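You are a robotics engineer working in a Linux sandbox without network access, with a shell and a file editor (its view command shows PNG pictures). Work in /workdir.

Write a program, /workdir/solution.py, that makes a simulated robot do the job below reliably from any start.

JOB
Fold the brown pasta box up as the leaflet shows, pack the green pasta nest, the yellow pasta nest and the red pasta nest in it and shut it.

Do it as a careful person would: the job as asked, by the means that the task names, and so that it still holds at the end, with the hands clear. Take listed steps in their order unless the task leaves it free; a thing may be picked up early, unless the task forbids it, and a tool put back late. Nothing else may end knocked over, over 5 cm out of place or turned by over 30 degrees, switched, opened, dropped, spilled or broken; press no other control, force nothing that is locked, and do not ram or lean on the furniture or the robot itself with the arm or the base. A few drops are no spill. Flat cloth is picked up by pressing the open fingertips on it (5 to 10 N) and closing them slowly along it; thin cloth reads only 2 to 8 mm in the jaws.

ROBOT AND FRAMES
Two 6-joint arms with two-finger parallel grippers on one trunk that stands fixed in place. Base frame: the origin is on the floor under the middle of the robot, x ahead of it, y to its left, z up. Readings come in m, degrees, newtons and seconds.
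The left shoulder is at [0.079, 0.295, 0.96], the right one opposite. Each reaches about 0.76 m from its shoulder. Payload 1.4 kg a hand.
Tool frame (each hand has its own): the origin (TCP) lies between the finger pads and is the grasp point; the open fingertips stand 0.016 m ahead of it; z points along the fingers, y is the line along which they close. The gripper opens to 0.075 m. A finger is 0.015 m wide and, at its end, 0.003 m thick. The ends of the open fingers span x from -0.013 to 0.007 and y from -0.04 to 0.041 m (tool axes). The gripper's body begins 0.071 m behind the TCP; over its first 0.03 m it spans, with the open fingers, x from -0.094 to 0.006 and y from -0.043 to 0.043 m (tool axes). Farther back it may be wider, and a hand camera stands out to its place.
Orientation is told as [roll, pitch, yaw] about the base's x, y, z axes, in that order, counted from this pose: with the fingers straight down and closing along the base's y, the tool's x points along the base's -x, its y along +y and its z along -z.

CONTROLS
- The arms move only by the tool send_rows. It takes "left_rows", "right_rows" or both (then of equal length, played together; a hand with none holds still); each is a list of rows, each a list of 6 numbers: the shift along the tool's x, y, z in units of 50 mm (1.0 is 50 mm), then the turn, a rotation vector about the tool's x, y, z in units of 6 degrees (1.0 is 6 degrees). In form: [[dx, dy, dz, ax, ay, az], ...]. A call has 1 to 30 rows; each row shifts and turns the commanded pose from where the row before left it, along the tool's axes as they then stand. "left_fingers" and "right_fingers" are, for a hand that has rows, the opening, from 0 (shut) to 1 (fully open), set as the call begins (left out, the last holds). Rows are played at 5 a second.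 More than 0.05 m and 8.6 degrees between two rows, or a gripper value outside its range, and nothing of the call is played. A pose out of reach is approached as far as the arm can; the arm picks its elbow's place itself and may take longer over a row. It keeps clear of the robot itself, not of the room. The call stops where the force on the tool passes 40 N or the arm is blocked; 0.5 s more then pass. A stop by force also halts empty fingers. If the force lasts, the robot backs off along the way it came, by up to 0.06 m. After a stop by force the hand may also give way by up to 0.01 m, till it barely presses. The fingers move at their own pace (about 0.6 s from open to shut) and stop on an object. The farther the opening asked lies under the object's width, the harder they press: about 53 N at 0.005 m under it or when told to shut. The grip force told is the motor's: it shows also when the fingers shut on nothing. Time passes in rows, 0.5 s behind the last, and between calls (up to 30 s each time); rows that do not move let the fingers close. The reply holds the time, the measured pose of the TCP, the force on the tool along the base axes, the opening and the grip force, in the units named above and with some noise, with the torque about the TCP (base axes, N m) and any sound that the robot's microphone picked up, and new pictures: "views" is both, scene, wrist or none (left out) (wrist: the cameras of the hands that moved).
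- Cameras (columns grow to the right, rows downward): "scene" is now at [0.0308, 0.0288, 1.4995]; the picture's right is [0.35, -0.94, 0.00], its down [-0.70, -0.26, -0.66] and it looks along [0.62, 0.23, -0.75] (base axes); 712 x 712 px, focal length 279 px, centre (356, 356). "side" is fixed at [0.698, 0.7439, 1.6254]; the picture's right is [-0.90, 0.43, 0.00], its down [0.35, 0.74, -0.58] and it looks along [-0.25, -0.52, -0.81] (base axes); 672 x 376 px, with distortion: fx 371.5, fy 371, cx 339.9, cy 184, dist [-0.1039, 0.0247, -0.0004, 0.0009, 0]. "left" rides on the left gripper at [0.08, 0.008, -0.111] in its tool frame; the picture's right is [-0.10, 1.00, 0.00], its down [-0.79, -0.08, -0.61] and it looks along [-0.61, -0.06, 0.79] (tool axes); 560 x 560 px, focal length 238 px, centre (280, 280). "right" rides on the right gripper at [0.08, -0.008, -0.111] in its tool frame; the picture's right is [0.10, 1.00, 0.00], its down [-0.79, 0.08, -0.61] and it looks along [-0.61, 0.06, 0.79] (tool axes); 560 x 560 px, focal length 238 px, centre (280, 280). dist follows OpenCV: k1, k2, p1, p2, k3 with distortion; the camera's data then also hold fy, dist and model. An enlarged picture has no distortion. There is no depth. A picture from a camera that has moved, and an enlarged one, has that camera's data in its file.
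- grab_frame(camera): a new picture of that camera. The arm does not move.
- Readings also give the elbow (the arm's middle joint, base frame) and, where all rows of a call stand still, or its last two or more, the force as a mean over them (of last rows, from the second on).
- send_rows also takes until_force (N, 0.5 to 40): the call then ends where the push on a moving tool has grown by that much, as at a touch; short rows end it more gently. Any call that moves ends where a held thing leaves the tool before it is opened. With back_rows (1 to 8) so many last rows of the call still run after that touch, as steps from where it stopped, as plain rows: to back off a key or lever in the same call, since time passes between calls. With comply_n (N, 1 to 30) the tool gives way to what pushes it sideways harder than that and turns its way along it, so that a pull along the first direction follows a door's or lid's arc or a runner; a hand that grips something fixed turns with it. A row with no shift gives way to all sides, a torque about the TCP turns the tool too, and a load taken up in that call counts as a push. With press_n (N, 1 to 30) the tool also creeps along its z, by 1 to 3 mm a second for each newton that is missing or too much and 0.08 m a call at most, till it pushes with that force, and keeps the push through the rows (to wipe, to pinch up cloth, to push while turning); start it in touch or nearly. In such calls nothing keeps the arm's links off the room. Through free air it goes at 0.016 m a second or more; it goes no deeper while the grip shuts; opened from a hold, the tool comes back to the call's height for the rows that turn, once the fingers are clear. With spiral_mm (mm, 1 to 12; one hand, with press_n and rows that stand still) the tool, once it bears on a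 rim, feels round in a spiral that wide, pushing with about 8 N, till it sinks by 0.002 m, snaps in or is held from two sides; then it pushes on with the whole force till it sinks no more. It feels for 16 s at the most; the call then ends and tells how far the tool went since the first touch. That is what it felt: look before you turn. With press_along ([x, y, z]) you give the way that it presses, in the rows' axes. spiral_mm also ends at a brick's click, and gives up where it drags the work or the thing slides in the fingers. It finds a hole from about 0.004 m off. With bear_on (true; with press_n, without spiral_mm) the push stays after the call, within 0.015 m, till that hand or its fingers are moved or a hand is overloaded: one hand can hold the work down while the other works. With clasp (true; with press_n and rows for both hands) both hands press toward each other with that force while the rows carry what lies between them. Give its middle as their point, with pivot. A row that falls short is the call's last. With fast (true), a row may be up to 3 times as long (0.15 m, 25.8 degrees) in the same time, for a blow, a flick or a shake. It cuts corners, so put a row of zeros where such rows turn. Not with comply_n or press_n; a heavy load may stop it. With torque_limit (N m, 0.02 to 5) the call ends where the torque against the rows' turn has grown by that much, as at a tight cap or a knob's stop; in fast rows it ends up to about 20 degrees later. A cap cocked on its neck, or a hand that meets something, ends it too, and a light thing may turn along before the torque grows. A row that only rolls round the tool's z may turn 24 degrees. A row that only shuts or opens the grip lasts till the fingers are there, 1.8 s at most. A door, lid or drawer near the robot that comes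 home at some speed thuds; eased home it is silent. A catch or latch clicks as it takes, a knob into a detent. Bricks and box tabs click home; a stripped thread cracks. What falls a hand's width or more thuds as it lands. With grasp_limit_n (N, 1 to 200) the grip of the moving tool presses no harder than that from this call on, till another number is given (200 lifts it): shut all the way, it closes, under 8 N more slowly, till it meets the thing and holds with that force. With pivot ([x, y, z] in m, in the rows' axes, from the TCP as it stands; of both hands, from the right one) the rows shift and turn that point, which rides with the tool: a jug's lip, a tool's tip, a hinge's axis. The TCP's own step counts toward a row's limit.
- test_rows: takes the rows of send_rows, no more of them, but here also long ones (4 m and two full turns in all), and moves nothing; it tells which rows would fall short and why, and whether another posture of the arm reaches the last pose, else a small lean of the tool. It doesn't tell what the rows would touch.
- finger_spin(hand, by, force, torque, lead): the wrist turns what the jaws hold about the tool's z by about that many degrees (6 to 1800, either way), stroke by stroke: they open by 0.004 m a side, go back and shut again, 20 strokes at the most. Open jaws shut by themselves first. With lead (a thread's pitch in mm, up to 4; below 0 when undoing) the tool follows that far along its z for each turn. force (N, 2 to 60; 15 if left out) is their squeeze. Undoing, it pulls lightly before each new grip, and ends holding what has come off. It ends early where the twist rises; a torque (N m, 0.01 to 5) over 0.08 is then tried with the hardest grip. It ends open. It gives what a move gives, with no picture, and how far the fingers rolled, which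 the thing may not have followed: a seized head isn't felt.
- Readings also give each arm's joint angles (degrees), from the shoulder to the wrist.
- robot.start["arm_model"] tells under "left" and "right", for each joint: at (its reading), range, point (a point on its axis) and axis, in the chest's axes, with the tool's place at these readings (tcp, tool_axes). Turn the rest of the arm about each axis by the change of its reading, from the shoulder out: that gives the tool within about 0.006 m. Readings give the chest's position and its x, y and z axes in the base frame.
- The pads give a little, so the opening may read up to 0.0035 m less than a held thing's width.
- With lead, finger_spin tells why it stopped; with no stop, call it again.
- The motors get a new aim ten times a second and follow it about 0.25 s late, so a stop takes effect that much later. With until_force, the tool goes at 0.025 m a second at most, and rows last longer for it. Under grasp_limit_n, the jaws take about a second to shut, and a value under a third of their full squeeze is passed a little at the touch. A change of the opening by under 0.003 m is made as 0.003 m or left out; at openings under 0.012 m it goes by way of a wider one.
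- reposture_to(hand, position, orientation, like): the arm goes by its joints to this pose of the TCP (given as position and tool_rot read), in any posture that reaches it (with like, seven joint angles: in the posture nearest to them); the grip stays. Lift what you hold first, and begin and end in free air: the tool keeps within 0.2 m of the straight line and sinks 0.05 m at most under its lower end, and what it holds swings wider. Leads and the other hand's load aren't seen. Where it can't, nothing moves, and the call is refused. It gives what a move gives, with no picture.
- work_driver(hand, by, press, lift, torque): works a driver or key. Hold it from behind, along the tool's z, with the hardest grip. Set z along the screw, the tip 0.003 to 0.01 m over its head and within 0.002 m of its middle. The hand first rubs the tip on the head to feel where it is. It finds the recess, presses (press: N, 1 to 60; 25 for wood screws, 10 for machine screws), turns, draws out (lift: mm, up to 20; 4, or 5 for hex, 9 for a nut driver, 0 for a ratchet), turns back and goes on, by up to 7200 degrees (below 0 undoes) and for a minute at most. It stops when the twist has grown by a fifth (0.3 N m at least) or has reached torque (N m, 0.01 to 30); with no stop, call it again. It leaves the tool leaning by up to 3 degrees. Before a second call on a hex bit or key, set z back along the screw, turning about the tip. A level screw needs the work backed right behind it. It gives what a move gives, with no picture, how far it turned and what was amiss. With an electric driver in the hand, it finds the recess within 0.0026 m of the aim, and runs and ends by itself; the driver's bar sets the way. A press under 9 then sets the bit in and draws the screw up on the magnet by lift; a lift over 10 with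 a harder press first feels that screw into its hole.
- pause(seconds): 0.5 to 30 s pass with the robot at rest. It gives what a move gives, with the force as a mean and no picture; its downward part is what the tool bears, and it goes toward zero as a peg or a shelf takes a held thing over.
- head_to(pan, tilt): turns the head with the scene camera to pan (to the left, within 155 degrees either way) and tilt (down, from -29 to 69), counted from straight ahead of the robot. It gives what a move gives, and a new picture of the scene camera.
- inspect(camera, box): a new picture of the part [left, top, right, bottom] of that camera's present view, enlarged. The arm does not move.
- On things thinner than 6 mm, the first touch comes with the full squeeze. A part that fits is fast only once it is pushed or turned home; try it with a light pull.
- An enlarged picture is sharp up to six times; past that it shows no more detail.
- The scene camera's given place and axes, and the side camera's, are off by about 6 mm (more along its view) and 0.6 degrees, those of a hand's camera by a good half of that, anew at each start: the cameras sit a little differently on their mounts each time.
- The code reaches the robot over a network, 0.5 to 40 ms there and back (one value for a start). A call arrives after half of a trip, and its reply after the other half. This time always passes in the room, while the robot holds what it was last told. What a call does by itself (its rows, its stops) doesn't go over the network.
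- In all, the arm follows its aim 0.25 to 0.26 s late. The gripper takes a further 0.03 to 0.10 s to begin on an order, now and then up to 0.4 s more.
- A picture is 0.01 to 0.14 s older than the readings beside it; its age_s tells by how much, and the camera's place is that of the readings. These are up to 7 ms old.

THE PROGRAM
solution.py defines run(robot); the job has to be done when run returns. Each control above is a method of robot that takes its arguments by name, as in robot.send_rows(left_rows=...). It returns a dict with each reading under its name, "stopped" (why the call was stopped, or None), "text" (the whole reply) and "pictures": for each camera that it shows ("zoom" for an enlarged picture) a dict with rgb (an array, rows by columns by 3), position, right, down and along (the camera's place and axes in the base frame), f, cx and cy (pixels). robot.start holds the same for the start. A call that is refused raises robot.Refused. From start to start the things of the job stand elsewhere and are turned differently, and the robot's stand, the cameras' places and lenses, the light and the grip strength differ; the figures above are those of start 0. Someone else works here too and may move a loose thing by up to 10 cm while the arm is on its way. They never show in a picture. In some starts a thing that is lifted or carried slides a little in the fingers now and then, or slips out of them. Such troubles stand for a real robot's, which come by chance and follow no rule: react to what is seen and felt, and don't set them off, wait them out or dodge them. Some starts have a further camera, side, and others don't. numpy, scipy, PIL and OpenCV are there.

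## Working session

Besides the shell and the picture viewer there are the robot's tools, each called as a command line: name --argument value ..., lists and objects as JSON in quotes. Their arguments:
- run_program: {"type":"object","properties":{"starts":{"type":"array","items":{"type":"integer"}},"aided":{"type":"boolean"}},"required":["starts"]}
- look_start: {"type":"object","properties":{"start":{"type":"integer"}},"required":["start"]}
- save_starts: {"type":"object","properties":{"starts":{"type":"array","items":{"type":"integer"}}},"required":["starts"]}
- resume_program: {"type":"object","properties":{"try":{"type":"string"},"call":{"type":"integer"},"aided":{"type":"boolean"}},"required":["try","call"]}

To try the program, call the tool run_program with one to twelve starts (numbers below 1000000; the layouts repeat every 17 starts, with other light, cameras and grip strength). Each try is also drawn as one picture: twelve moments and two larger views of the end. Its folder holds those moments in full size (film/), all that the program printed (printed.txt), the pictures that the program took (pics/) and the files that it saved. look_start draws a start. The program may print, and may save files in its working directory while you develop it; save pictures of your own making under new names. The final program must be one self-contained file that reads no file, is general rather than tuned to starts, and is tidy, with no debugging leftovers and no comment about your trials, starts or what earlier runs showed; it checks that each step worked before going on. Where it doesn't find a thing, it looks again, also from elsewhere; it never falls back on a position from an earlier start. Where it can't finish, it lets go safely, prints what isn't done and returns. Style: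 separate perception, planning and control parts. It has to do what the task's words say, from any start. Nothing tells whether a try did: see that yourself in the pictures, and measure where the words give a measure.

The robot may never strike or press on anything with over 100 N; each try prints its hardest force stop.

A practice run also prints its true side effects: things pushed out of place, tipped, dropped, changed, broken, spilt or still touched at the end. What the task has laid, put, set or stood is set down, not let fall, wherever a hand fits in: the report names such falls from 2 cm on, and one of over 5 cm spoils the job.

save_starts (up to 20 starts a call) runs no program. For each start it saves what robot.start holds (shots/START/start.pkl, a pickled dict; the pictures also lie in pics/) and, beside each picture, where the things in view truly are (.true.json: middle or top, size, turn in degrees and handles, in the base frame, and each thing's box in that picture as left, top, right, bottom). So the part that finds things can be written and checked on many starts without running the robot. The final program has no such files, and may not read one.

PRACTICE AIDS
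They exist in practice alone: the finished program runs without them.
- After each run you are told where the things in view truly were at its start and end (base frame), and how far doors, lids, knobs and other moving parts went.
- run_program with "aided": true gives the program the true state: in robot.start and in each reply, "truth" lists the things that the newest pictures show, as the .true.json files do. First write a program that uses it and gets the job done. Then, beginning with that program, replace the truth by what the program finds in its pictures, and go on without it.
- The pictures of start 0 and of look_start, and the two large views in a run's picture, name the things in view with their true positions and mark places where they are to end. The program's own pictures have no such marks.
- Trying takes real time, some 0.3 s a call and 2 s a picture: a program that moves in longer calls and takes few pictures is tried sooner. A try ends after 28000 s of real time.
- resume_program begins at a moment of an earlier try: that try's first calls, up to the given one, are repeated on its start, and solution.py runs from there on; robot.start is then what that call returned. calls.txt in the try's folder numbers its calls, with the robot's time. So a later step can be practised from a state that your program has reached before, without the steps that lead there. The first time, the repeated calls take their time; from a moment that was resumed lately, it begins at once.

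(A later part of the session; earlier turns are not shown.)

```bash
cd /workdir; cat src/e_plan.py
```

```text
# ======================================================================================
# Planning: ways for the hands
# ======================================================================================

class Stroke:
    """One of the choices for one arm: its tool poses, and the force that a spot of the hand exerts at each."""

    def __init__(self, arm, choices, index, cost):
        self.arm, self.hand, self.cost = arm, arm.hand, cost
        self.tools, self.spot, self.forces = choices.tools[index], choices.spots[index], choices.forces[index]
        self.gap, self.boxes, self.entry = choices.gap, choices.boxes, choices.entry
        self.manner, self.after = choices.manner, choices.after
        self.joints, self.points = arm.solve(self.tools), place(self.tools, self.spot)

    def aims(self, load=1.0, shift=(0, 0, 0)):
        return self.arm.aim(self.arm.solve(pose(shift) @ self.tools), self.forces * load, self.spot)

    def outline(self):
        """Balls round the arm and the hand, both where they are and where the motors aim."""
        some = np.unique(np.linspace(0, len(self.tools) - 1, 5).round().astype(int))
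        balls = np.vstack([*self.arm.outline(self.joints[some], self.gap), *self.arm.told_outline(self.aims()[some], self.gap)])
        return balls[np.unique((balls / 14).round(), axis=0, return_index=True)[1]]


class Choices:
    """Many ways to do the same thing: tools (m, n, 4, 4), spots (m, 3), forces (m, n, 3), dislike (m).

    The box is in the given shapes along the way, the fingers may touch the named panels, and they come in from entry.
    """

    def __init__(self, tools, spots, forces, gap, dislike, boxes, touched, entry):
        self.tools, self.gap, self.boxes, self.touched, self.entry = tools, gap, boxes, touched, entry
        self.spots = np.broadcast_to(spots, (len(tools), 3))
        self.forces = np.broadcast_to(forces, tools.shape[:2] + (3,))
        self.dislike = np.broadcast_to(dislike, len(tools))
        self.manner, self.after = 'hold', {}

    def meant(self, manner, after=()):
        """Notes in what manner the stroke is to be made, and the angles that it should leave behind."""
        self.manner, self.after = manner, dict(after)
        return self

    def against(self, stroke):
        """The same holds, disliked by the moment with which the stroke would turn the box about them."""
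        levers = stroke.points - (self.tools[:, -1, :3, 3] + rotate(self.tools[:, -1, :3, :3], self.spots))[:, None]
        holds = copy.copy(self)
        holds.dislike = self.dislike + shortfall(-np.abs(np.cross(levers, stroke.forces)[..., 2]).max(1), -1000, -250)
        return holds


def shortfall(have, least, ample):
    """Nothing where there is ample room, 1 at the least that will do, and endless below that."""
    return np.where(have < least, np.inf, np.maximum((ample - have) / (ample - least), 0) ** 2)


class Planner:
    """Picks, from the ways to do a thing, those that the arms reach with room to spare.

    After failures it is less strict about which is best, so that it does not pick the same one again.
    """

    def __init__(self, arms, table):
        self.arms, self.table, self.nests, self.failures = arms, table, [], 0

    @property
    def low(self):
        return self.table.low + self.nests

    def room(self, arm, q, gap):
        """How near the arm comes to the platform or a tall thing, and all but its fingers to the table."""
        balls = arm.outline(q, gap)
        palm = carry(arm.tool(q), PALM)
        return np.minimum(clearance(balls, [PLATFORM] + self.table.tall), (palm[..., 2] - palm[..., 3]).min(-1) - self.table.height + 10)

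    def box_room(self, tools, gap, box, touched=()):
        """How near the hand comes to the box and low things, but for its fingers and the panels that they are to touch."""
        reach = tools[..., :3, 3].reshape(-1, 3)
        blocks = {name: block for name, block in [*box.blocks().items(), *enumerate(self.low)]
                  if name == 'base' or block.distance(reach).min() < 200}
        fingers = carry(tools, hand_balls(gap)[:-len(PALM)])
        room = [clearance(fingers, [block]) + (14 if name in touched else 0) for name, block in blocks.items()]
        return np.minimum(np.min(room, 0), clearance(carry(tools, PALM), blocks.values()) - 3)

    def strokes(self, choices, hand, most=1, beside=None):
        """The best of the choices for a hand, best first, clear of the balls beside."""
        arm, gap = self.arms[hand], choices.gap
        some = np.unique(np.linspace(0, choices.tools.shape[1] - 1, 7).round().astype(int))
        q = arm.solve(choices.tools[:, some])
        cost = choices.dislike + shortfall(arm.chain.margin(q).min(1), 4, 16)
        cost += min(self.failures, 3) * np.random.default_rng(self.failures).random(len(cost))
        cost[np.abs(np.diff(q, axis=1)).max((1, 2), initial=0) > 2] = np.inf
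        order = np.argsort(cost)[:np.isfinite(cost).sum()]
        found, size = [], 170 // len(some)
        for first in range(0, len(order), size):
            batch = order[first:first + size]
            limit = sorted(found)[most - 1][0] if len(found) >= most else np.inf
            if cost[batch[0]] >= limit:
                break
            aims = arm.aim(q[batch], choices.forces[batch][:, some], choices.spots[batch][:, None])
            told = arm.told_outline(aims, gap)
            room = np.minimum(self.room(arm, q[batch], gap), clearance(told, [PLATFORM]))
            total = cost[batch] + shortfall(arm.chain.margin(aims).min(1), 1, 6) + shortfall(room.min(1), 12, 30)
            if beside is not None:
                total += shortfall(np.minimum(apart(arm.outline(q[batch], gap), beside), apart(told, beside) + 3).min(1), 10, 32)
            for step in some:
                left = total < limit
                if left.any():
                    room = self.box_room(choices.tools[batch[left], step], gap, choices.boxes[step], choices.touched)
                    total[left] += shortfall(room, 1.5, 7) / 2
            found += [(c, i) for c, i in zip(total, batch) if c < limit]
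        return [Stroke(arm, choices, i, c) for c, i in sorted(found)[:most]]

    def single(self, choices, hands=HANDS, beside=None):
        return min((s for hand in hands for s in self.strokes(choices, hand, 1, beside)), key=lambda s: s.cost, default=None)

    def pair(self, holds, works, hands=HANDS):
        """The best strokes for one hand to hold while the other does the works, one after the other."""
        best, plan = np.inf, None
        for hand in hands:
            options = []
            for work in works:
                options.append(self.strokes(work, hand, 24))
                if not options[-1]:
                    break
            if not all(options):
                continue
            for rank in (0, 5, 13, 23):
                seeds = [strokes[min(rank, len(strokes) - 1)] for strokes in options]
                if sum(seed.cost for seed in seeds) >= best - 0.3:
                    break
                hold = self.single(holds.against(seeds[0]), [other(hand)], np.vstack([seed.outline() for seed in seeds]))
                if hold is not None and hold.cost + sum(seed.cost for seed in seeds) < best:
                    best, plan = hold.cost + sum(seed.cost for seed in seeds), [hold] + seeds
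        return plan

    def plan(self, box, ways):
        """The best strokes for the ways: a hold and some works for the other hand, or one work alone."""
        holds, *works = ways(box)
        if holds is not None:
            return self.pair(holds, works)
        stroke = self.single(works[0])
        return stroke and [stroke]

    def fits(self, box, start):
        """Whether the box has room on the table, and on its way there from the start."""
        things = [block for block in self.low + self.table.tall + [PLATFORM] if block.distance(start.frame[:3, 3] + 9 * Z) > 50]

        def room(frame):
            moved = box.at(frame)
            rim = moved.rim()
            lying = rim[rim[:, 2] < self.table.height + 12]
            return min(-self.table.top.distance(lying).max() + 5, -self.table.top.distance(moved.rim(['base'])).max() - 25,
                       *(block.distance(rim).min() for block in things))

        least = min(room(start.frame), 12) - 1
        return room(box.frame) > 12 and all(room(between(start.frame, box.frame, share)) > least for share in (0.25, 0.5, 0.75))

    def placing(self, box, ways, good):
        """Where the box should stand for the ways: the box there, the stroke that moves it (if any) and the plan.

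        No place is taken to be better than one with a plan of good cost.
        """
        plan = self.plan(box, ways)
        best, found = (sum(stroke.cost for stroke in plan), (box, None, plan)) if plan else (np.inf, None)
        ahead, aside, turned = grid(range(-240, 241, 40), range(-240, 241, 40), range(-45, 46, 15))
        efforts = 0.7 + np.hypot(ahead, aside) / 250 + np.abs(turned) / 70
        for i in np.argsort(efforts):
            if efforts[i] + good >= best:
                break
            moved = box.at(pose((ahead[i], aside[i], 0)) @ box.frame @ pose(rotation=turn(Z, turned[i])))
            plan = self.fits(moved, box) and self.plan(moved, ways)
            if plan and efforts[i] + sum(stroke.cost for stroke in plan) < best:
                move = min(filter(None, map(self.single, moving_ways(box, moved))), key=lambda s: s.cost, default=None)
                if move:
                    best, found = efforts[i] + sum(stroke.cost for stroke in plan), (moved, move, plan)
        return found

    def remoteness(self, point):
        """How far the point lies from the nearer shoulder, seen from above."""
        return min(np.linalg.norm((point - arm.chain.points[0])[:2]) for arm in self.arms.values())

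    def depots(self, foot, box):
        """The best flat and free places (x, y, z, dislike) to which a remote nest can be fetched."""
        found = []
        for ahead, aside in zip(*grid(*[range(-180, 181, 20)] * 2)):
            point = foot + (ahead, aside, 0)
            point[2] = self.table.floor(point)
            floors = {self.table.floor(point + 34 * way) for way in (X, Y, -X, -Y, unit(X + Y), unit(X - Y), unit(Y - X), -unit(X + Y))}
            things = self.table.tall + self.nests + list(box.blocks().values())
            if len(floors) == 1 and self.table.top.distance(point) < -50 and min(thing.distance(point + 12 * Z) for thing in things) > 55:
                found.append((*point, max(self.remoteness(point) - 560, 0) / 40 + np.hypot(ahead, aside) / 200))
        return sorted(found, key=lambda end: end[3])[:12:2]

    def lookouts(self, hand, box, count, beside):
        """Postures, as unlike each other as can be, from which the hand's camera sees much of the flat blank."""
        arm, random = self.arms[hand], np.random.default_rng(1)
        lean, heading, spin = random.uniform((0, -130, -180), (42, 130, 180), (3000, 3)).T
        tips = place(box.frame, random.uniform((-170, -220, 65), (170, 320, 110), (3000, 3)))
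        tools = held_at(tips, turn(Z, heading) @ turn(Y, -lean) @ turn(Z, spin) @ DOWN, TIP * Z)
        seen = place(inverse(tools @ arm.camera), box.rim())
        inside = (np.abs(seen[..., :2] + [0, 0.3] * seen[..., 2:]) < [0.95, 0.65] * seen[..., 2:]).all(-1)
        q = arm.solve(tools)
        q = q[(inside.mean(1) > 0.5) & (arm.chain.margin(q) > 10)]
        q = q[(self.room(arm, q, FULL_GAP) > 50) & (apart(arm.outline(q, FULL_GAP), beside) > 50)]
        if len(q) < count:
            raise Trouble(f'the {hand} hand cannot look at the box')
        chosen = [np.argmin(np.linalg.norm(q - q.mean(0), axis=1))]
        while len(chosen) < count:
            chosen.append(np.argmax(cdist(q / q.std(0), q[chosen] / q.std(0)).min(1)))
        return q[chosen][np.argsort(q[chosen, 5])]

    def route(self, hand, start, goal, gap, box, beside, wide=18):
        """Joint angles that lead from start to goal, clear of everything and of the balls beside."""
        arm = self.arms[hand]

        def room(q):
            tools = arm.tool(q)
            fingers = carry(tools, hand_balls(gap))
            both = np.concatenate([arm.outline(q, gap), arm.told_outline(arm.aim(q), gap)], -2)
            return np.min([self.room(arm, q, gap) - 6, self.box_room(tools, gap, box), apart(both, beside) - 8,
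                           (fingers[..., 2] - fingers[..., 3]).min(-1) - self.table.height, 4 * arm.chain.margin(q)], 0)

        def clear(a, b):
            count = int(np.abs(b - a).max() / 0.04) + 3
            q = np.linspace(a, b, count)
            tips = place(arm.tool(q), (0, 0, TIP))
            need = np.min([least + wide / 60 * np.linalg.norm(tips - end, axis=1) for end, least in ends], 0)
            return np.all(room(q) >= np.minimum(need, wide))

        def raised(q, by):
            return arm.solve(pose(by) @ arm.tool(q))

        ends = [(place(arm.tool(q), (0, 0, TIP)), min(room(q[None])[0], 10) - 2) for q in (start, goal)]
        if clear(start, goal):
            return np.array([start, goal])
        random = np.random.default_rng(0)
        trees = [[[start]], [[goal]]]
        for attempt in range(120):
            side = attempt % 2
            stem = trees[side][-1 if attempt < 8 else random.integers(len(trees[side]))]
            if attempt < 6:
                q = raised(stem[-1], 40 * Z)
            elif attempt < 8:
                q = np.r_[stem[-1][0], arm.REST[1:]]
            elif random.random() < 0.5:
                q = raised(stem[-1], random.normal(0, 35, 3) + 40 * Z - 30 * arm.tool(stem[-1])[:3, 2])
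            else:
                q = stem[-1] + random.uniform(0.2, 1) * (arm.REST - stem[-1]) * (random.random(6) < 0.7)
            if clear(stem[-1], q):
                trees[side].append(stem + [q])
                for branch in sorted(trees[1 - side], key=lambda b: len(b) + np.abs(b[-1] - q).max())[:5]:
                    if clear(q, branch[-1]):
                        way = stem + [q] + branch[::-1]
                        return np.array(way[::-1] if side else way)
        return self.route(hand, start, goal, gap, box, beside, wide / 2) if wide > 5 else None


def other(hand):
    return HANDS[1 - HANDS.index(hand)]


# ======================================================================================
# Planning: ways to hold and fold card
# ======================================================================================

CORNERS = np.array([(x, y, TIP) for x in (6, -4) for y in (2.5, -2.5)])
KNUCKLES = np.array([(x, y, -12.0) for x in (6, -34) for y in (7, -7)])
DOWN = np.diag([-1.0, 1, -1])


def grid(*values):
    """Each combination of the values, as one array for each."""
    return [np.array(column, float) for column in zip(*itertools.product(*values))]


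def slanted(ahead, lean, tilt, spin):
    """Tool rotations with the fingers down, leant toward ahead, tilted across it and spun from it."""
    across = np.cross(ahead, Z)
    return turn(across, lean) @ turn(ahead, tilt) @ turn(Z, spin) @ pointing(-Z, ahead)


def foremost(rotations, ways):
    """The corner of the shut fingertips that leads in a direction."""
    return CORNERS[np.argmax(rotate(np.swapaxes(rotations, -1, -2), ways) @ CORNERS.T, 1)]


def pressing(boxes, name, points, force):
    """Ways to hold the box still, with the shut fingertips on a panel that lies flat: points (x, y, dislike)."""
    index, lean, heading, spin = grid(range(len(points)), (5, 17, 29, 40), range(-120, 121, 30), range(-135, 136, 45))
    points = np.array(points, float)[index.astype(int)]
    rotations = turn(Z, heading) @ turn(Y, -lean) @ turn(Z, spin) @ DOWN
    spots = foremost(rotations, -Z)
    frames = np.array([box.panel(name) for box in boxes])
    tips = place(frames, np.c_[points[:, :2], np.full(len(points), CARD * (frames[-1, 2, 2] > 0))])
    tools = held_at(np.swapaxes(tips, 0, 1), rotations[:, None], spots[:, None])
    lying = [name for name in PANELS if boxes[-1].panel(name)[2, 2] > 0.97]
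    return Choices(tools, spots, force, 0, points[:, 2] + (lean / 55) ** 2, boxes, [name] + lying, Z)


def pushing(boxes, name, points, depths, lifts, inward, leans, touched):
    """Ways to fold with the shut fingers against a panel's edge, at points (x, y, dislike) of it.

    The fingertips reach past the edge by depths, and push with lifts across the panel and with inward along it.
    Where they can't reach past it, only a finger's flat face finds a hold, with its whole end on the table.
    """
    panel = PANELS[name]
    frames = np.array([box.panel(name) for box in boxes])
    outward, across = rotate(frames[:, :3, :3], panel.outward), frames[:, :3, 2]
    ahead = unit(np.cross(rotate(frames[0, :3, :3], panel.axis), Z))
    tilts, spins = (range(-36, 37, 12), (-90, -60, -20, 20, 60, 90)) if np.any(depths) else ([0], (-90, 90))
    index, lean, tilt, spin = grid(range(len(points)), list(leans), tilts, spins)
    points = np.array(points, float)[index.astype(int)]
    rotations = slanted(ahead, lean, tilt, spin)
    leant = turn(np.cross(ahead, Z), lean)
    spots = foremost(rotations, rotate(leant, ahead - 0.05 * Z))
    fingers = rotate(leant, -Z)[:, None]
    past = np.where(dot(fingers, across)[..., None] < 0, fingers, -outward) * np.reshape(depths, (-1, 1))
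    edges = np.swapaxes(place(frames, np.c_[points[:, :2], np.zeros(len(points))]), 0, 1)
    forces = across * np.reshape(lifts, (-1, 1)) - outward * np.reshape(inward, (-1, 1))
    raised = rotate(rotations, spots - foremost(rotations, -Z))[:, 2]
    dislike = points[:, 2] + np.array([leans[value] for value in lean]) + (tilt / 50) ** 2 + 0.3 * cosd(spin)
    dislike[raised > max(0.7, np.min(depths) / 2)] = np.inf
    return Choices(held_at(edges + past, rotations[:, None], spots[:, None]), spots, forces, 0, dislike, boxes, touched, -ahead)


def sweeping(boxes, name, point, height, forces, slack):
    """Ways to turn an upright panel, with the shut fingertips low on its outer face.

    Higher up, the fingers may stand out toward the panel by slack at the most.
    """
    frames = np.array([box.panel(name) for box in boxes])
    across = unit(frames[:, :3, 2] * [1, 1, 0])
    turned = np.degrees(np.unwrap(np.arctan2(across[:, 1], across[:, 0])))
    lean, heading, spin, follow = grid((4, 14, 24), range(-180, 180, 40), range(-180, 180, 20), (0, 0.5, 1))
    spins = spin[:, None] + follow[:, None] * (turned - turned[0])
    rotations = (turn(Z, heading) @ turn(Y, -lean))[:, None] @ turn(Z, spins) @ DOWN
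    middle = CORNERS.mean(0)
    ways = rotate(np.swapaxes(rotations, -1, -2), across)
    low = (ways @ (CORNERS - middle).T).max(-1)
    high = (ways @ (KNUCKLES - middle).T).max(-1)
    tips = place(frames, (*point, 0)) - across * np.maximum(low, high)[..., None]
    tips[..., 2] = boxes[0].frame[2, 3] + height + 5 * sind(lean)[:, None]
    dislike = (lean / 45) ** 2 + follow / 8 + shortfall(slack - (high - low).max(1), 0, slack) / 2
    forces = across * np.reshape(forces, (-1, 1))
    return Choices(held_at(tips, rotations, middle), middle, forces, 0, dislike, boxes, [name], -across[0])


def rolling(boxes, name, point, forces, gap):
    """Ways to roll a panel over the top, with the leading fingertip of the open hand on its outer face."""
    frames = np.array([box.panel(name) for box in boxes])
    ahead = boxes[0].frame[:3, 1]
    along, tilt, spin = grid((-20, 0, 20), range(-36, 37, 9), (-90, 90))
    rotations = slanted(ahead, 0 * tilt, tilt, spin)
    spots = foremost(rotations, -Z)
    spots[:, 1] = np.sign(rotations[:, :, 1] @ ahead) * (gap / 2 + 1.25)
    tips = np.swapaxes(place(frames, along[:, None] * X + point * Y - Z), 0, 1)
    return Choices(held_at(tips, rotations[:, None], spots[:, None]), spots, forces, gap, (tilt / 45) ** 2 + np.abs(along) / 100,
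                   boxes, [name, 'wall top'], -ahead)


def pinching(boxes, name, thickness, forces=(0, 0, 0)):
    """Ways to hold a panel by its faces, with the fingers over its edge. The forces act at its foot."""
    panel = PANELS[name]
    along, tilt, flip = grid((-30, 0, 30), range(-45, 46, 9), (1, -1))
    fingers = rotate(turn(Z, tilt), -panel.outward)
    points = panel.crease + 38 * panel.outward + along[:, None] * panel.axis + (thickness - CARD) / 2 * Z
    grips = pose(points, pointing(fingers, flip[:, None] * np.cross(fingers, Z)))
    tools = np.array([box.panel(name) for box in boxes]) @ grips[:, None]
    return Choices(tools, 42 * Z, forces, 44, (tilt / 50) ** 2 + np.abs(along) / 150, boxes, family(name), Z)


def lugging(boxes, name, thickness):
    """Ways to hold a standing wall upright, and bring the box along by it."""
    choices = pinching([box.folded({name: 90}) for box in boxes], name, thickness)
    return choices.meant('lug', {name: max(boxes[0].angles[name], 78)})


def tracing(boxes, path, leans, forces, way, touched, alongs=(0,), extras=None, spins=(-90, -70, 70, 90)):
    """Ways for a fingertip to follow a path (y, z) in the box's frame, with the fingers leant toward way * y."""
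    frame, extras = boxes[0].frame, extras or {0: 0}
    ahead = frame[:3, 1] * way
    along, extra, tilt, spin = grid(alongs, list(extras), range(-36, 37, 12), spins)
    rotations = slanted(ahead, extra[:, None] + np.array(leans, float), tilt[:, None], spin[:, None])
    spots = foremost(rotations[:, len(path) // 2], ahead - 0.3 * Z)
    tips = place(frame, np.insert(np.array(path, float), 0, 0, 1)) + along[:, None, None] * frame[:3, 0]
    tools = held_at(tips, rotations, spots[:, None])
    tools[..., 2, 3] += np.maximum(0, frame[2, 3] + 2 - place(tools, CORNERS)[..., 2].min(-1))
    dislike = np.abs(along) / 100 + np.array([extras[value] for value in extra]) + (tilt / 50) ** 2 + 0.3 * cosd(spin)
    forces = np.insert(np.array(forces, float), 0, 0, 1) @ frame[:3, :3].T
    return Choices(tools, spots, forces, 0, dislike, boxes, touched, -ahead)


def carrying(box, start, ends, lift, leans, short=0):
    """Ways to bring a nest, level, from its foot at start to one of the ends (x, y, z, dislike).

    It is lifted to a height on the way, and may be gripped short of its middle. Steeply leant fingers grip higher up.
    """
    index, lean, heading, veer = grid(range(len(ends)), leans, range(-104, 105, 8), range(-60, 61, 20))
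    ends, shares = np.array(ends, float)[index.astype(int)], np.array([0, 0, 1 / 4, 2 / 4, 3 / 4, 1, 1])
    feet = start + shares[:, None] * (ends[:, None, :3] - start)
    feet[:, 1:-1, 2] = lift
    yawed = turn(Z, heading[:, None] + veer[:, None] * shares)
    grips = feet - short * yawed[..., 0] + np.interp(lean, (0, 45, 56), (10, 13, 20))[:, None, None] * Z
    spot = np.array([0, 0, 12.0])
    tools = held_at(grips, yawed @ turn(Y, -lean)[:, None] @ DOWN, spot)
    dislike = ends[:, 3] + (lean / 50) ** 2 + np.abs(veer) / 200
    return Choices(tools, spot, np.zeros(3), 2 * NEST_RADIUS + 9, dislike, [box] * len(shares), ['base'], Z)
```

```bash
cd /workdir; cat src/d_vision.py src/d_y_eyes.py
```

```text
# ======================================================================================
# Perception: edges in a picture
# ======================================================================================

WAYS = 12
BRIGHTNESS, TINT, HUE = np.array([(0.4, 0.5, 0.1), (-0.7, 1.7, -1.0), (-1.6, 2.6, -1.0)], 'f4')


def edge_maps(rgb):
    """For each of some directions, how clearly an edge runs that way at each pixel (0 to 1)."""
    logs = np.log(rgb.astype('f4') + 12)
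    channels = np.dstack([logs @ BRIGHTNESS, logs @ TINT])
    v, u = np.mgrid[-8:9, -8:9]
    slopes = []
    for angle in np.arange(WAYS) * 180 / WAYS:
        along, across = u * cosd(angle) + v * sind(angle), v * cosd(angle) - u * sind(angle)
        slopes.append(cv2.filter2D(channels, -1, across * np.exp(-along ** 2 / 24 - across ** 2 / 2.4), borderType=cv2.BORDER_REPLICATE))
    slopes = np.square(slopes)
    grain = np.median(slopes[:, ::8, ::8][:, logs[::8, ::8, 0] > 4.6], (0, 1)) + 1e-4
    energy = slopes @ (1 / grain).astype('f4')
    return energy / (cv2.dilate(energy.max(0), np.ones((5, 5))) + 40)


class View:
    """A picture, the pose of its camera and what of it the robot hides."""

    def __init__(self, picture, frame, balls):
        self.rgb, self.frame = picture['rgb'], frame
        self.f, self.centre = picture['f'], np.array([picture['cx'], picture['cy']]) - 0.5
        self.open = np.zeros(self.rgb.shape[:2], 'u1')
        self.open[4:-4, 4:-4] = 1
        depths = (balls[:, :3] - frame[:3, 3]) @ frame[:3, 2]
        for ball, depth in zip(balls[depths > 2 * balls[:, 3]], depths[depths > 2 * balls[:, 3]]):
            radius = self.f * ball[3] * np.linalg.norm(ball[:3] - frame[:3, 3]) / depth ** 2
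            cv2.circle(self.open, self.project(ball[:3]).round().astype(int).tolist(), int(radius) + 5, 0, -1)

    @property
    @functools.lru_cache(1)
    def edges(self):
        return edge_maps(self.rgb)

    def project(self, points):
        local = (points - self.frame[:3, 3]) @ self.frame[:3, :3]
        return self.f * local[..., :2] / np.maximum(local[..., 2:], 1) + self.centre

    def rates(self, points):
        """How the points' pixels move as the points move: (n, 2, 3)."""
        local = (points - self.frame[:3, 3]) @ self.frame[:3, :3]
        depth = np.maximum(local[:, 2], 1)[:, None, None]
        return self.f / depth * (self.frame[:3, :2].T - local[:, :2, None] / depth * self.frame[:3, 2])

    def cells(self, pixels):
        """Row and column of each pixel, those outside the picture at its border."""
        return tuple(np.clip(pixels[..., i] + 0.5, 0, self.open.shape[1 - i] - 1).astype(int) for i in (1, 0))

    def shows(self, points):
        return (self.open[self.cells(self.project(points))] > 0) & ~PLATFORM.hides(self.frame[:3, 3], points)

    @functools.lru_cache(3)
    def evidence(self, slack):
        """For each direction and pixel, what speaks for (above 0) or against an edge within slack pixels."""
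        disc = cv2.getStructuringElement(cv2.MORPH_ELLIPSE, (2 * slack + 1,) * 2)
        spread = np.array([cv2.GaussianBlur(cv2.dilate(edges, disc), (0, 0), 0.3 + slack / 2) for edges in self.edges])
        return (spread - 0.7 * spread.mean(0) - 0.15) * self.open

    def support(self, starts, ends, slack):
        """The evidence for short pieces of edge, by their length in pixels."""
        starts, ends = self.project(starts), self.project(ends)
        runs = ends - starts
        lengths = np.minimum(np.hypot(runs[..., 0], runs[..., 1]), 12)
        return self.evidence(slack)[(way_of(runs), *self.cells((starts + ends) / 2))] * lengths


def way_of(runs):
    return np.round(np.arctan2(runs[..., 1], runs[..., 0]) * (WAYS / np.pi)).astype(int) % WAYS


# ======================================================================================
# Perception: the box
# ======================================================================================

NAMES = list(PANELS)


def family(name):
    """A panel and all that hangs on it."""
    return [name] + [member for child, panel in PANELS.items() if panel.parent == name for member in family(child)]


class Outline:
    """Short pieces of the blank's cut edges and creases."""

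    STEP = 6.0

    def __init__(self):
        flat, rows = Box(np.eye(4)).blocks(), []
        slots = [rectangle(x, x + 34, -72.5, -68)[::-1] for x in (-67, 33)]
        for index, (name, panel) in enumerate(PANELS.items()):
            children = [flat[child] for child in PANELS if PANELS[child].parent == name]
            for ring in [panel.outline] + slots * (name == 'base'):
                for a, b in zip(np.array(ring), np.roll(ring, -1, 0)):
                    count = max(1, round(np.linalg.norm(b - a) / self.STEP))
                    run = np.r_[b - a, 0] / count
                    for middle in np.r_[a, CARD / 2] + run * (np.arange(count)[:, None] + 0.5):
                        crease = panel.parent is not None and flat[panel.parent].distance(middle) < 0.1
                        if name == 'inner wall' and middle[1] < -177 and 33 < abs(middle[0]) < 67:
                            middle[1] -= 3
                        if all(child.distance(middle) > 0.1 for child in children):
                            for face in (-1,) if crease else (1,) if ring is not panel.outline else (-1, 1):
                                rows.append([index, crease, *middle + face * (CARD / 2 + 0.1) * Z + 0.1 * unit(np.cross(run, Z)), *run])
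        rows = np.array(rows)
        self.panels, self.creases, self.middles, self.runs = rows[:, 0].astype(int), rows[:, 1] > 0, rows[:, 2:5], rows[:, 5:]
        self.carried = np.array([[member in family(name) for name in NAMES] for member in NAMES])

    def placed(self, box):
        """The middles of all pieces, and half their runs."""
        frames = np.array([box.panel(name) for name in NAMES])[self.panels]
        return rotate(frames[:, :3, :3], self.middles) + frames[:, :3, 3], rotate(frames[:, :3, :3], self.runs) / 2

    def seen(self, view, box):
        """The pieces that are in sight: their panels, their middles and half their runs."""
        middles, halves = self.placed(box)
        sharp = np.array([box.angles[name] > 20 for name in NAMES])[self.panels]
        keep = np.flatnonzero((sharp | ~self.creases) & view.shows(middles))
        for block in box.blocks().values():
            keep = keep[~block.hides(view.frame[:3, 3], middles[keep])]
        return self.panels[keep], middles[keep], halves[keep]


OUTLINE = Outline()


def likeness(view, box, slack=1):
    """How well the picture bears the box out."""
    _, middles, halves = OUTLINE.seen(view, box)
    return view.support(middles - halves, middles + halves, slack).sum()


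def silhouette(view, box):
    mask = np.zeros(view.open.shape, 'u1')
    for name, panel in PANELS.items():
        corners = view.project(place(box.panel(name), np.insert(panel.outline, 2, CARD / 2, 1)))
        cv2.fillConvexPoly(mask, corners.round().astype('i4'), 1)
    return mask * view.open


def card_map(view, box):
    """From 1 where a pixel has the hue of the box to -1 where it is as far from that as the table's, in light or shade."""
    hues, mask = cv2.blur(np.log(view.rgb.astype('f4') + 12) @ HUE, (5, 5)), silhouette(view, box)
    around = (cv2.dilate(mask, np.ones((61, 61))) - mask) * view.open
    if not mask.any() or not around.any():
        return 0 * hues
    card, table = np.median(hues[mask > 0]), np.median(hues[around > 0])
    return np.clip(2 - 4 * np.abs(hues - card) / max(abs(table - card), 0.1), -1, 1)


def agreement(view, box, names=NAMES):
    """The mean evidence along the edges of the named panels, and how many pixels of them are in sight."""
    panels, middles, halves = OUTLINE.seen(view, box)
    mine = np.isin(panels, [NAMES.index(name) for name in names])
    starts, ends = (middles - halves)[mine], (middles + halves)[mine]
    length = np.minimum(np.linalg.norm(view.project(ends) - view.project(starts), axis=1), 12).sum()
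    return view.support(starts, ends, 1).sum() / (length + 20), length


def search_place(view, box, shift, swivel, step, count=3):
    """The likeliest places for the box within a shift and a swivel, tried step mm apart."""
    _, middles, halves = OUTLINE.seen(view, box)
    some = np.random.default_rng(0).permutation(len(middles))[:260]
    centre = middles.mean(0) * [1, 1, 0] if len(middles) else box.frame[:3, 3]
    slack = int(np.clip(0.7 * step * view.f / np.linalg.norm(centre + box.frame[2, 3] * Z - view.frame[:3, 3]), 1, 12))
    ahead, aside = grid(*[np.arange(-(shift // step), shift // step + 1) * step] * 2)
    shifts = np.c_[ahead, aside, 0 * ahead][np.hypot(ahead, aside) <= shift]
    found = []
    for angle in np.linspace(-swivel, swivel, 2 * int(np.ceil(3 * swivel / step)) + 1):
        turned = swing(centre, Z, angle)
        points, half = (place(turned, middles[some]) + shifts[:, None]).astype('f4'), halves[some] @ turned[:3, :3].T
        scores = view.support(points - half, points + half, slack).sum(1)
        found.append((scores.max(), angle, pose(shifts[scores.argmax()]) @ turned @ box.frame))
    chosen = []
    for _, angle, frame in sorted(found, key=lambda entry: -entry[0]):
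        if all(abs(angle - taken) > step for taken, _ in chosen):
            chosen.append((angle, frame))
    return [box.at(frame) for _, frame in chosen[:count]]


def refine(view, box, loose, widths=(4, 2.5, 1.5, 1.2), bends=None):
    """Draws the box's edges onto those of the picture.

    The box may move by about loose (mm and degrees, along and about its axes) and its creases by about bends.
    Gives the box and how sure its pose is, as an information matrix.
    """
    bends = bends or {}
    columns = [NAMES.index(name) for name in bends]
    spread = np.r_[loose[:3], np.radians([*loose[3:], *bends.values()])]
    moved, normal = np.zeros(len(spread)), np.zeros((len(spread),) * 2)
    stacked = view.edges.reshape(-1, view.edges.shape[2])
    for width in widths:
        panels, middles, halves = OUTLINE.seen(view, box)
        if len(middles) < 10:
            break
        rates = view.rates(middles)
        runs = 2 * rotate(rates, halves)
        across = unit(runs[:, ::-1] * [1, -1])
        offsets = np.arange(-3 * width - 2, 3 * width + 2.1, 0.5)
        probes = (view.project(middles)[:, None] + offsets[:, None] * across[:, None]).astype('f4')
        rows = np.clip(probes[..., 1], 0, len(view.rgb) - 1) + (way_of(runs) * len(view.rgb))[:, None].astype('f4')
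        profiles = cv2.remap(stacked, probes[..., 0], rows, cv2.INTER_LINEAR) ** 2 * view.open[view.cells(probes)]
        pulls = (across[:, None] @ rates)[:, 0]
        slopes = [pulls @ box.frame[:3, :3], np.cross(middles - box.frame[:3, 3], pulls) @ box.frame[:3, :3]]
        for column in columns:
            frame, panel = box.panel(NAMES[column]), PANELS[NAMES[column]]
            levers = np.cross(middles - place(frame, panel.crease), pulls) @ rotate(frame[:3, :3], panel.axis)
            slopes.append((levers * OUTLINE.carried[panels, column])[:, None])
        slopes, step = np.hstack(slopes), np.zeros(len(spread))
        for _ in range(6):
            weights = profiles * np.exp(-0.5 * ((offsets - (slopes @ step)[:, None]) / width) ** 2)
            mass = weights.sum(1) + 1e-9
            trust = mass / (mass + 0.25) * np.minimum(np.linalg.norm(runs, axis=1) / 12, 1) / width ** 2
            normal = (slopes.T * trust) @ slopes
            step = np.linalg.solve(normal + np.diag(spread ** -2), (slopes.T * trust) @ (weights @ offsets / mass) - moved / spread ** 2)
        moved += step
        angles = {name: box.angles[name] + change for name, change in zip(bends, np.degrees(step[6:]))}
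        box = box.at(box.frame @ twist(step[:6])).folded(angles)
    return box, normal[:6, :6]


def search_angles(view, box, names, count=4):
    """The likeliest shapes for the box as a crease is folded, or a crease and the next one."""
    flat, angles = box.folded(dict.fromkeys(names, 0)), np.arange(0, 121, 2.0)
    mine = np.flatnonzero(OUTLINE.carried[OUTLINE.panels, NAMES.index(names[0])])
    mine = np.random.default_rng(0).permutation(mine)[:200]
    middles, halves = (part[mine] for part in OUTLINE.placed(flat))
    ends = np.stack([middles - halves, middles + halves])
    for name in reversed(names):
        frame, panel = flat.panel(name), PANELS[name]
        moves = swing(place(frame, panel.crease), rotate(frame[:3, :3], panel.axis), angles)
        moved = place(moves, ends.reshape(-1, 3)).reshape(-1, *ends.shape)
        ends = np.where(OUTLINE.carried[OUTLINE.panels[mine], NAMES.index(name), None], moved, ends)
    scores = view.support(ends[..., 0, :, :], ends[..., 1, :, :], 2 * len(names)).sum(-1)
    peaks = np.argwhere(scores == maximum_filter(scores, 7))
    return [box.folded(dict(zip(names, angles[peak]))) for peak in sorted(peaks, key=lambda peak: -scores[tuple(peak)])[:count]]


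ON_TABLE = (8, 8, 0.5, 0.2, 0.2, 3)
PINNED = (0.3, 0.3, 0.3, 0.1, 0.1, 0.1)


def follow(view, box, worked, shift=24, swivel=8):
    """Finds a box that is about as expected, but for the worked creases, which are given in chains of one or two."""
    def fitted(guess, loose, bends=None):
        return refine(view, guess, loose, (3, 2, 1.3), bends)[0]

    def merit(fit):
        surprise = sum(abs(fit.angles[name] - box.angles[name]) for name in NAMES)
        return likeness(view, fit) + (card * silhouette(view, fit)).sum() / 30 - surprise

    height, guesses = box.frame[2, 3], [box] + search_place(view, box, shift, swivel, max(3, shift / 14), 2)
    box = max((fitted(guess, ON_TABLE) for guess in guesses), key=lambda fit: likeness(view, fit))
    card = card_map(view, box)
    for names in worked:
        box = max((fitted(guess, PINNED, dict.fromkeys(names, 4)) for guess in [box] + search_angles(view, box, names)), key=merit)
    box = fitted(box, ON_TABLE, {name: 2.5 for name in NAMES if box.angles[name] != 0})
    return box.at(level(box.frame, height))


# ======================================================================================
# Perception: where to look
# ======================================================================================

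HEAD_POSES = [(3, 56), (40, 56), (-35, 56), (3, 35)]


class Eyes:
    """Takes the pictures, with the cameras' true poses as far as they are known."""

    def __init__(self, rig):
        self.rig, self.error, self.picture = rig, np.zeros(6), None

    def _from_head(self, picture):
        return View(picture, camera_pose(picture) @ twist(self.error), np.vstack([self.rig.outline(hand) for hand in HANDS]))

    def turn(self, pan, tilt):
        self.rig.reply = self.rig.robot.head_to(pan=pan, tilt=tilt)
        self.picture = self.rig.reply['pictures']['scene']

    def whole(self):
        """What the head saw when it was last turned."""
        return self._from_head(self.picture)

    def zoom(self, points, margin):
        """A new picture from the head, enlarged to the points and a margin round them."""
        pixels = self.whole().project(np.vstack([points + margin * way for way in (X, Y, -X, -Y)]))
        size = np.array(self.picture['rgb'].shape[1::-1])
        half = np.clip(np.ptp(pixels, axis=0).max() / 2, size.min() / 12, size.min() / 2)
        middle = np.clip((pixels.min(0) + pixels.max(0)) / 2, half, size - half)
        part = np.r_[middle - half, middle + half].round().astype(int).tolist()
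        return self._from_head(self.rig.robot.inspect(camera='scene', box=part)['pictures']['zoom'])

    def from_hand(self, hand):
        rig = self.rig
        picture = rig.robot.grab_frame(camera=hand)['pictures'][hand]
        fingers = carry(rig.tool(hand), hand_balls(rig.gap(hand))[:-6])
        return View(picture, rig.arms[hand].eye(rig.read(hand), rig.aims[hand]), fingers)

    def sight_blank(self, box):
        """A close look at the flat blank, which lies about where the box does."""
        sighting = Sighting(self.zoom(box.rim(), 45))
        guesses = [box] + search_place(sighting.view, box, 24, 6, 3, 2)
        return sighting, sighting.fit(guesses, (20, 20, 12, 1.2, 1.2, 5), [(9, 6, 4, 2.5, 1.5, 1.2), (4, 2.5, 1.5, 1.2)])

    def find_blank(self):
        """Looks for the flat blank on a table in front of the robot, and leaves the head turned toward it."""
        for height, (pan, tilt) in itertools.product((750, 700, 800), HEAD_POSES):
            self.turn(pan, tilt)
            view = self.whole()
            guesses = search_place(view, Box(pose(rotate(turn(Z, pan), (420, 50, height)))), 280, 180, 14)
            box = max((refine(view, guess, (20, 20, 6, 0.6, 0.6, 5))[0] for guess in guesses), key=lambda fit: likeness(view, fit))
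            sighting, box = self.sight_blank(box)
            if sighting.quality > 0.2:
                return sighting, box.at(level(box.frame))
        raise Trouble('the blank is not to be seen')

    def find_box(self, box, worked):
        """The box, looked for where it is expected and then ever farther round, and how well the picture agrees."""
        for shift, swivel in ((24, 8), (130, 35), (260, 180)):
            found = follow(view := self.zoom(box.rim(), shift), box, worked, shift, swivel)
            if shift > 24:
                found = follow(view := self.zoom(found.rim(), 24), found, worked)
            if (quality := agreement(view, found)[0]) > 0.2:
                return found.at(level(found.frame, box.frame[2, 3])), quality
        raise Trouble('the box is not to be seen')

    def find_nests(self, table, box, hints):
        """The feet of the nests by colour, looked for round the hints and then all over the table."""
        tiles = [np.array([ahead, aside, table.height]) for ahead in (350, 650) for aside in (-50, 250, -350)]
        found = {}
        for centre, reach in hints + [(tile, 200) for tile in tiles]:
            view = self.zoom(centre[None], reach)
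            found = nests_in(view, table, box, centre, reach) | found
            if len(found) == len(NEST_HUES):
                break
        return found
```

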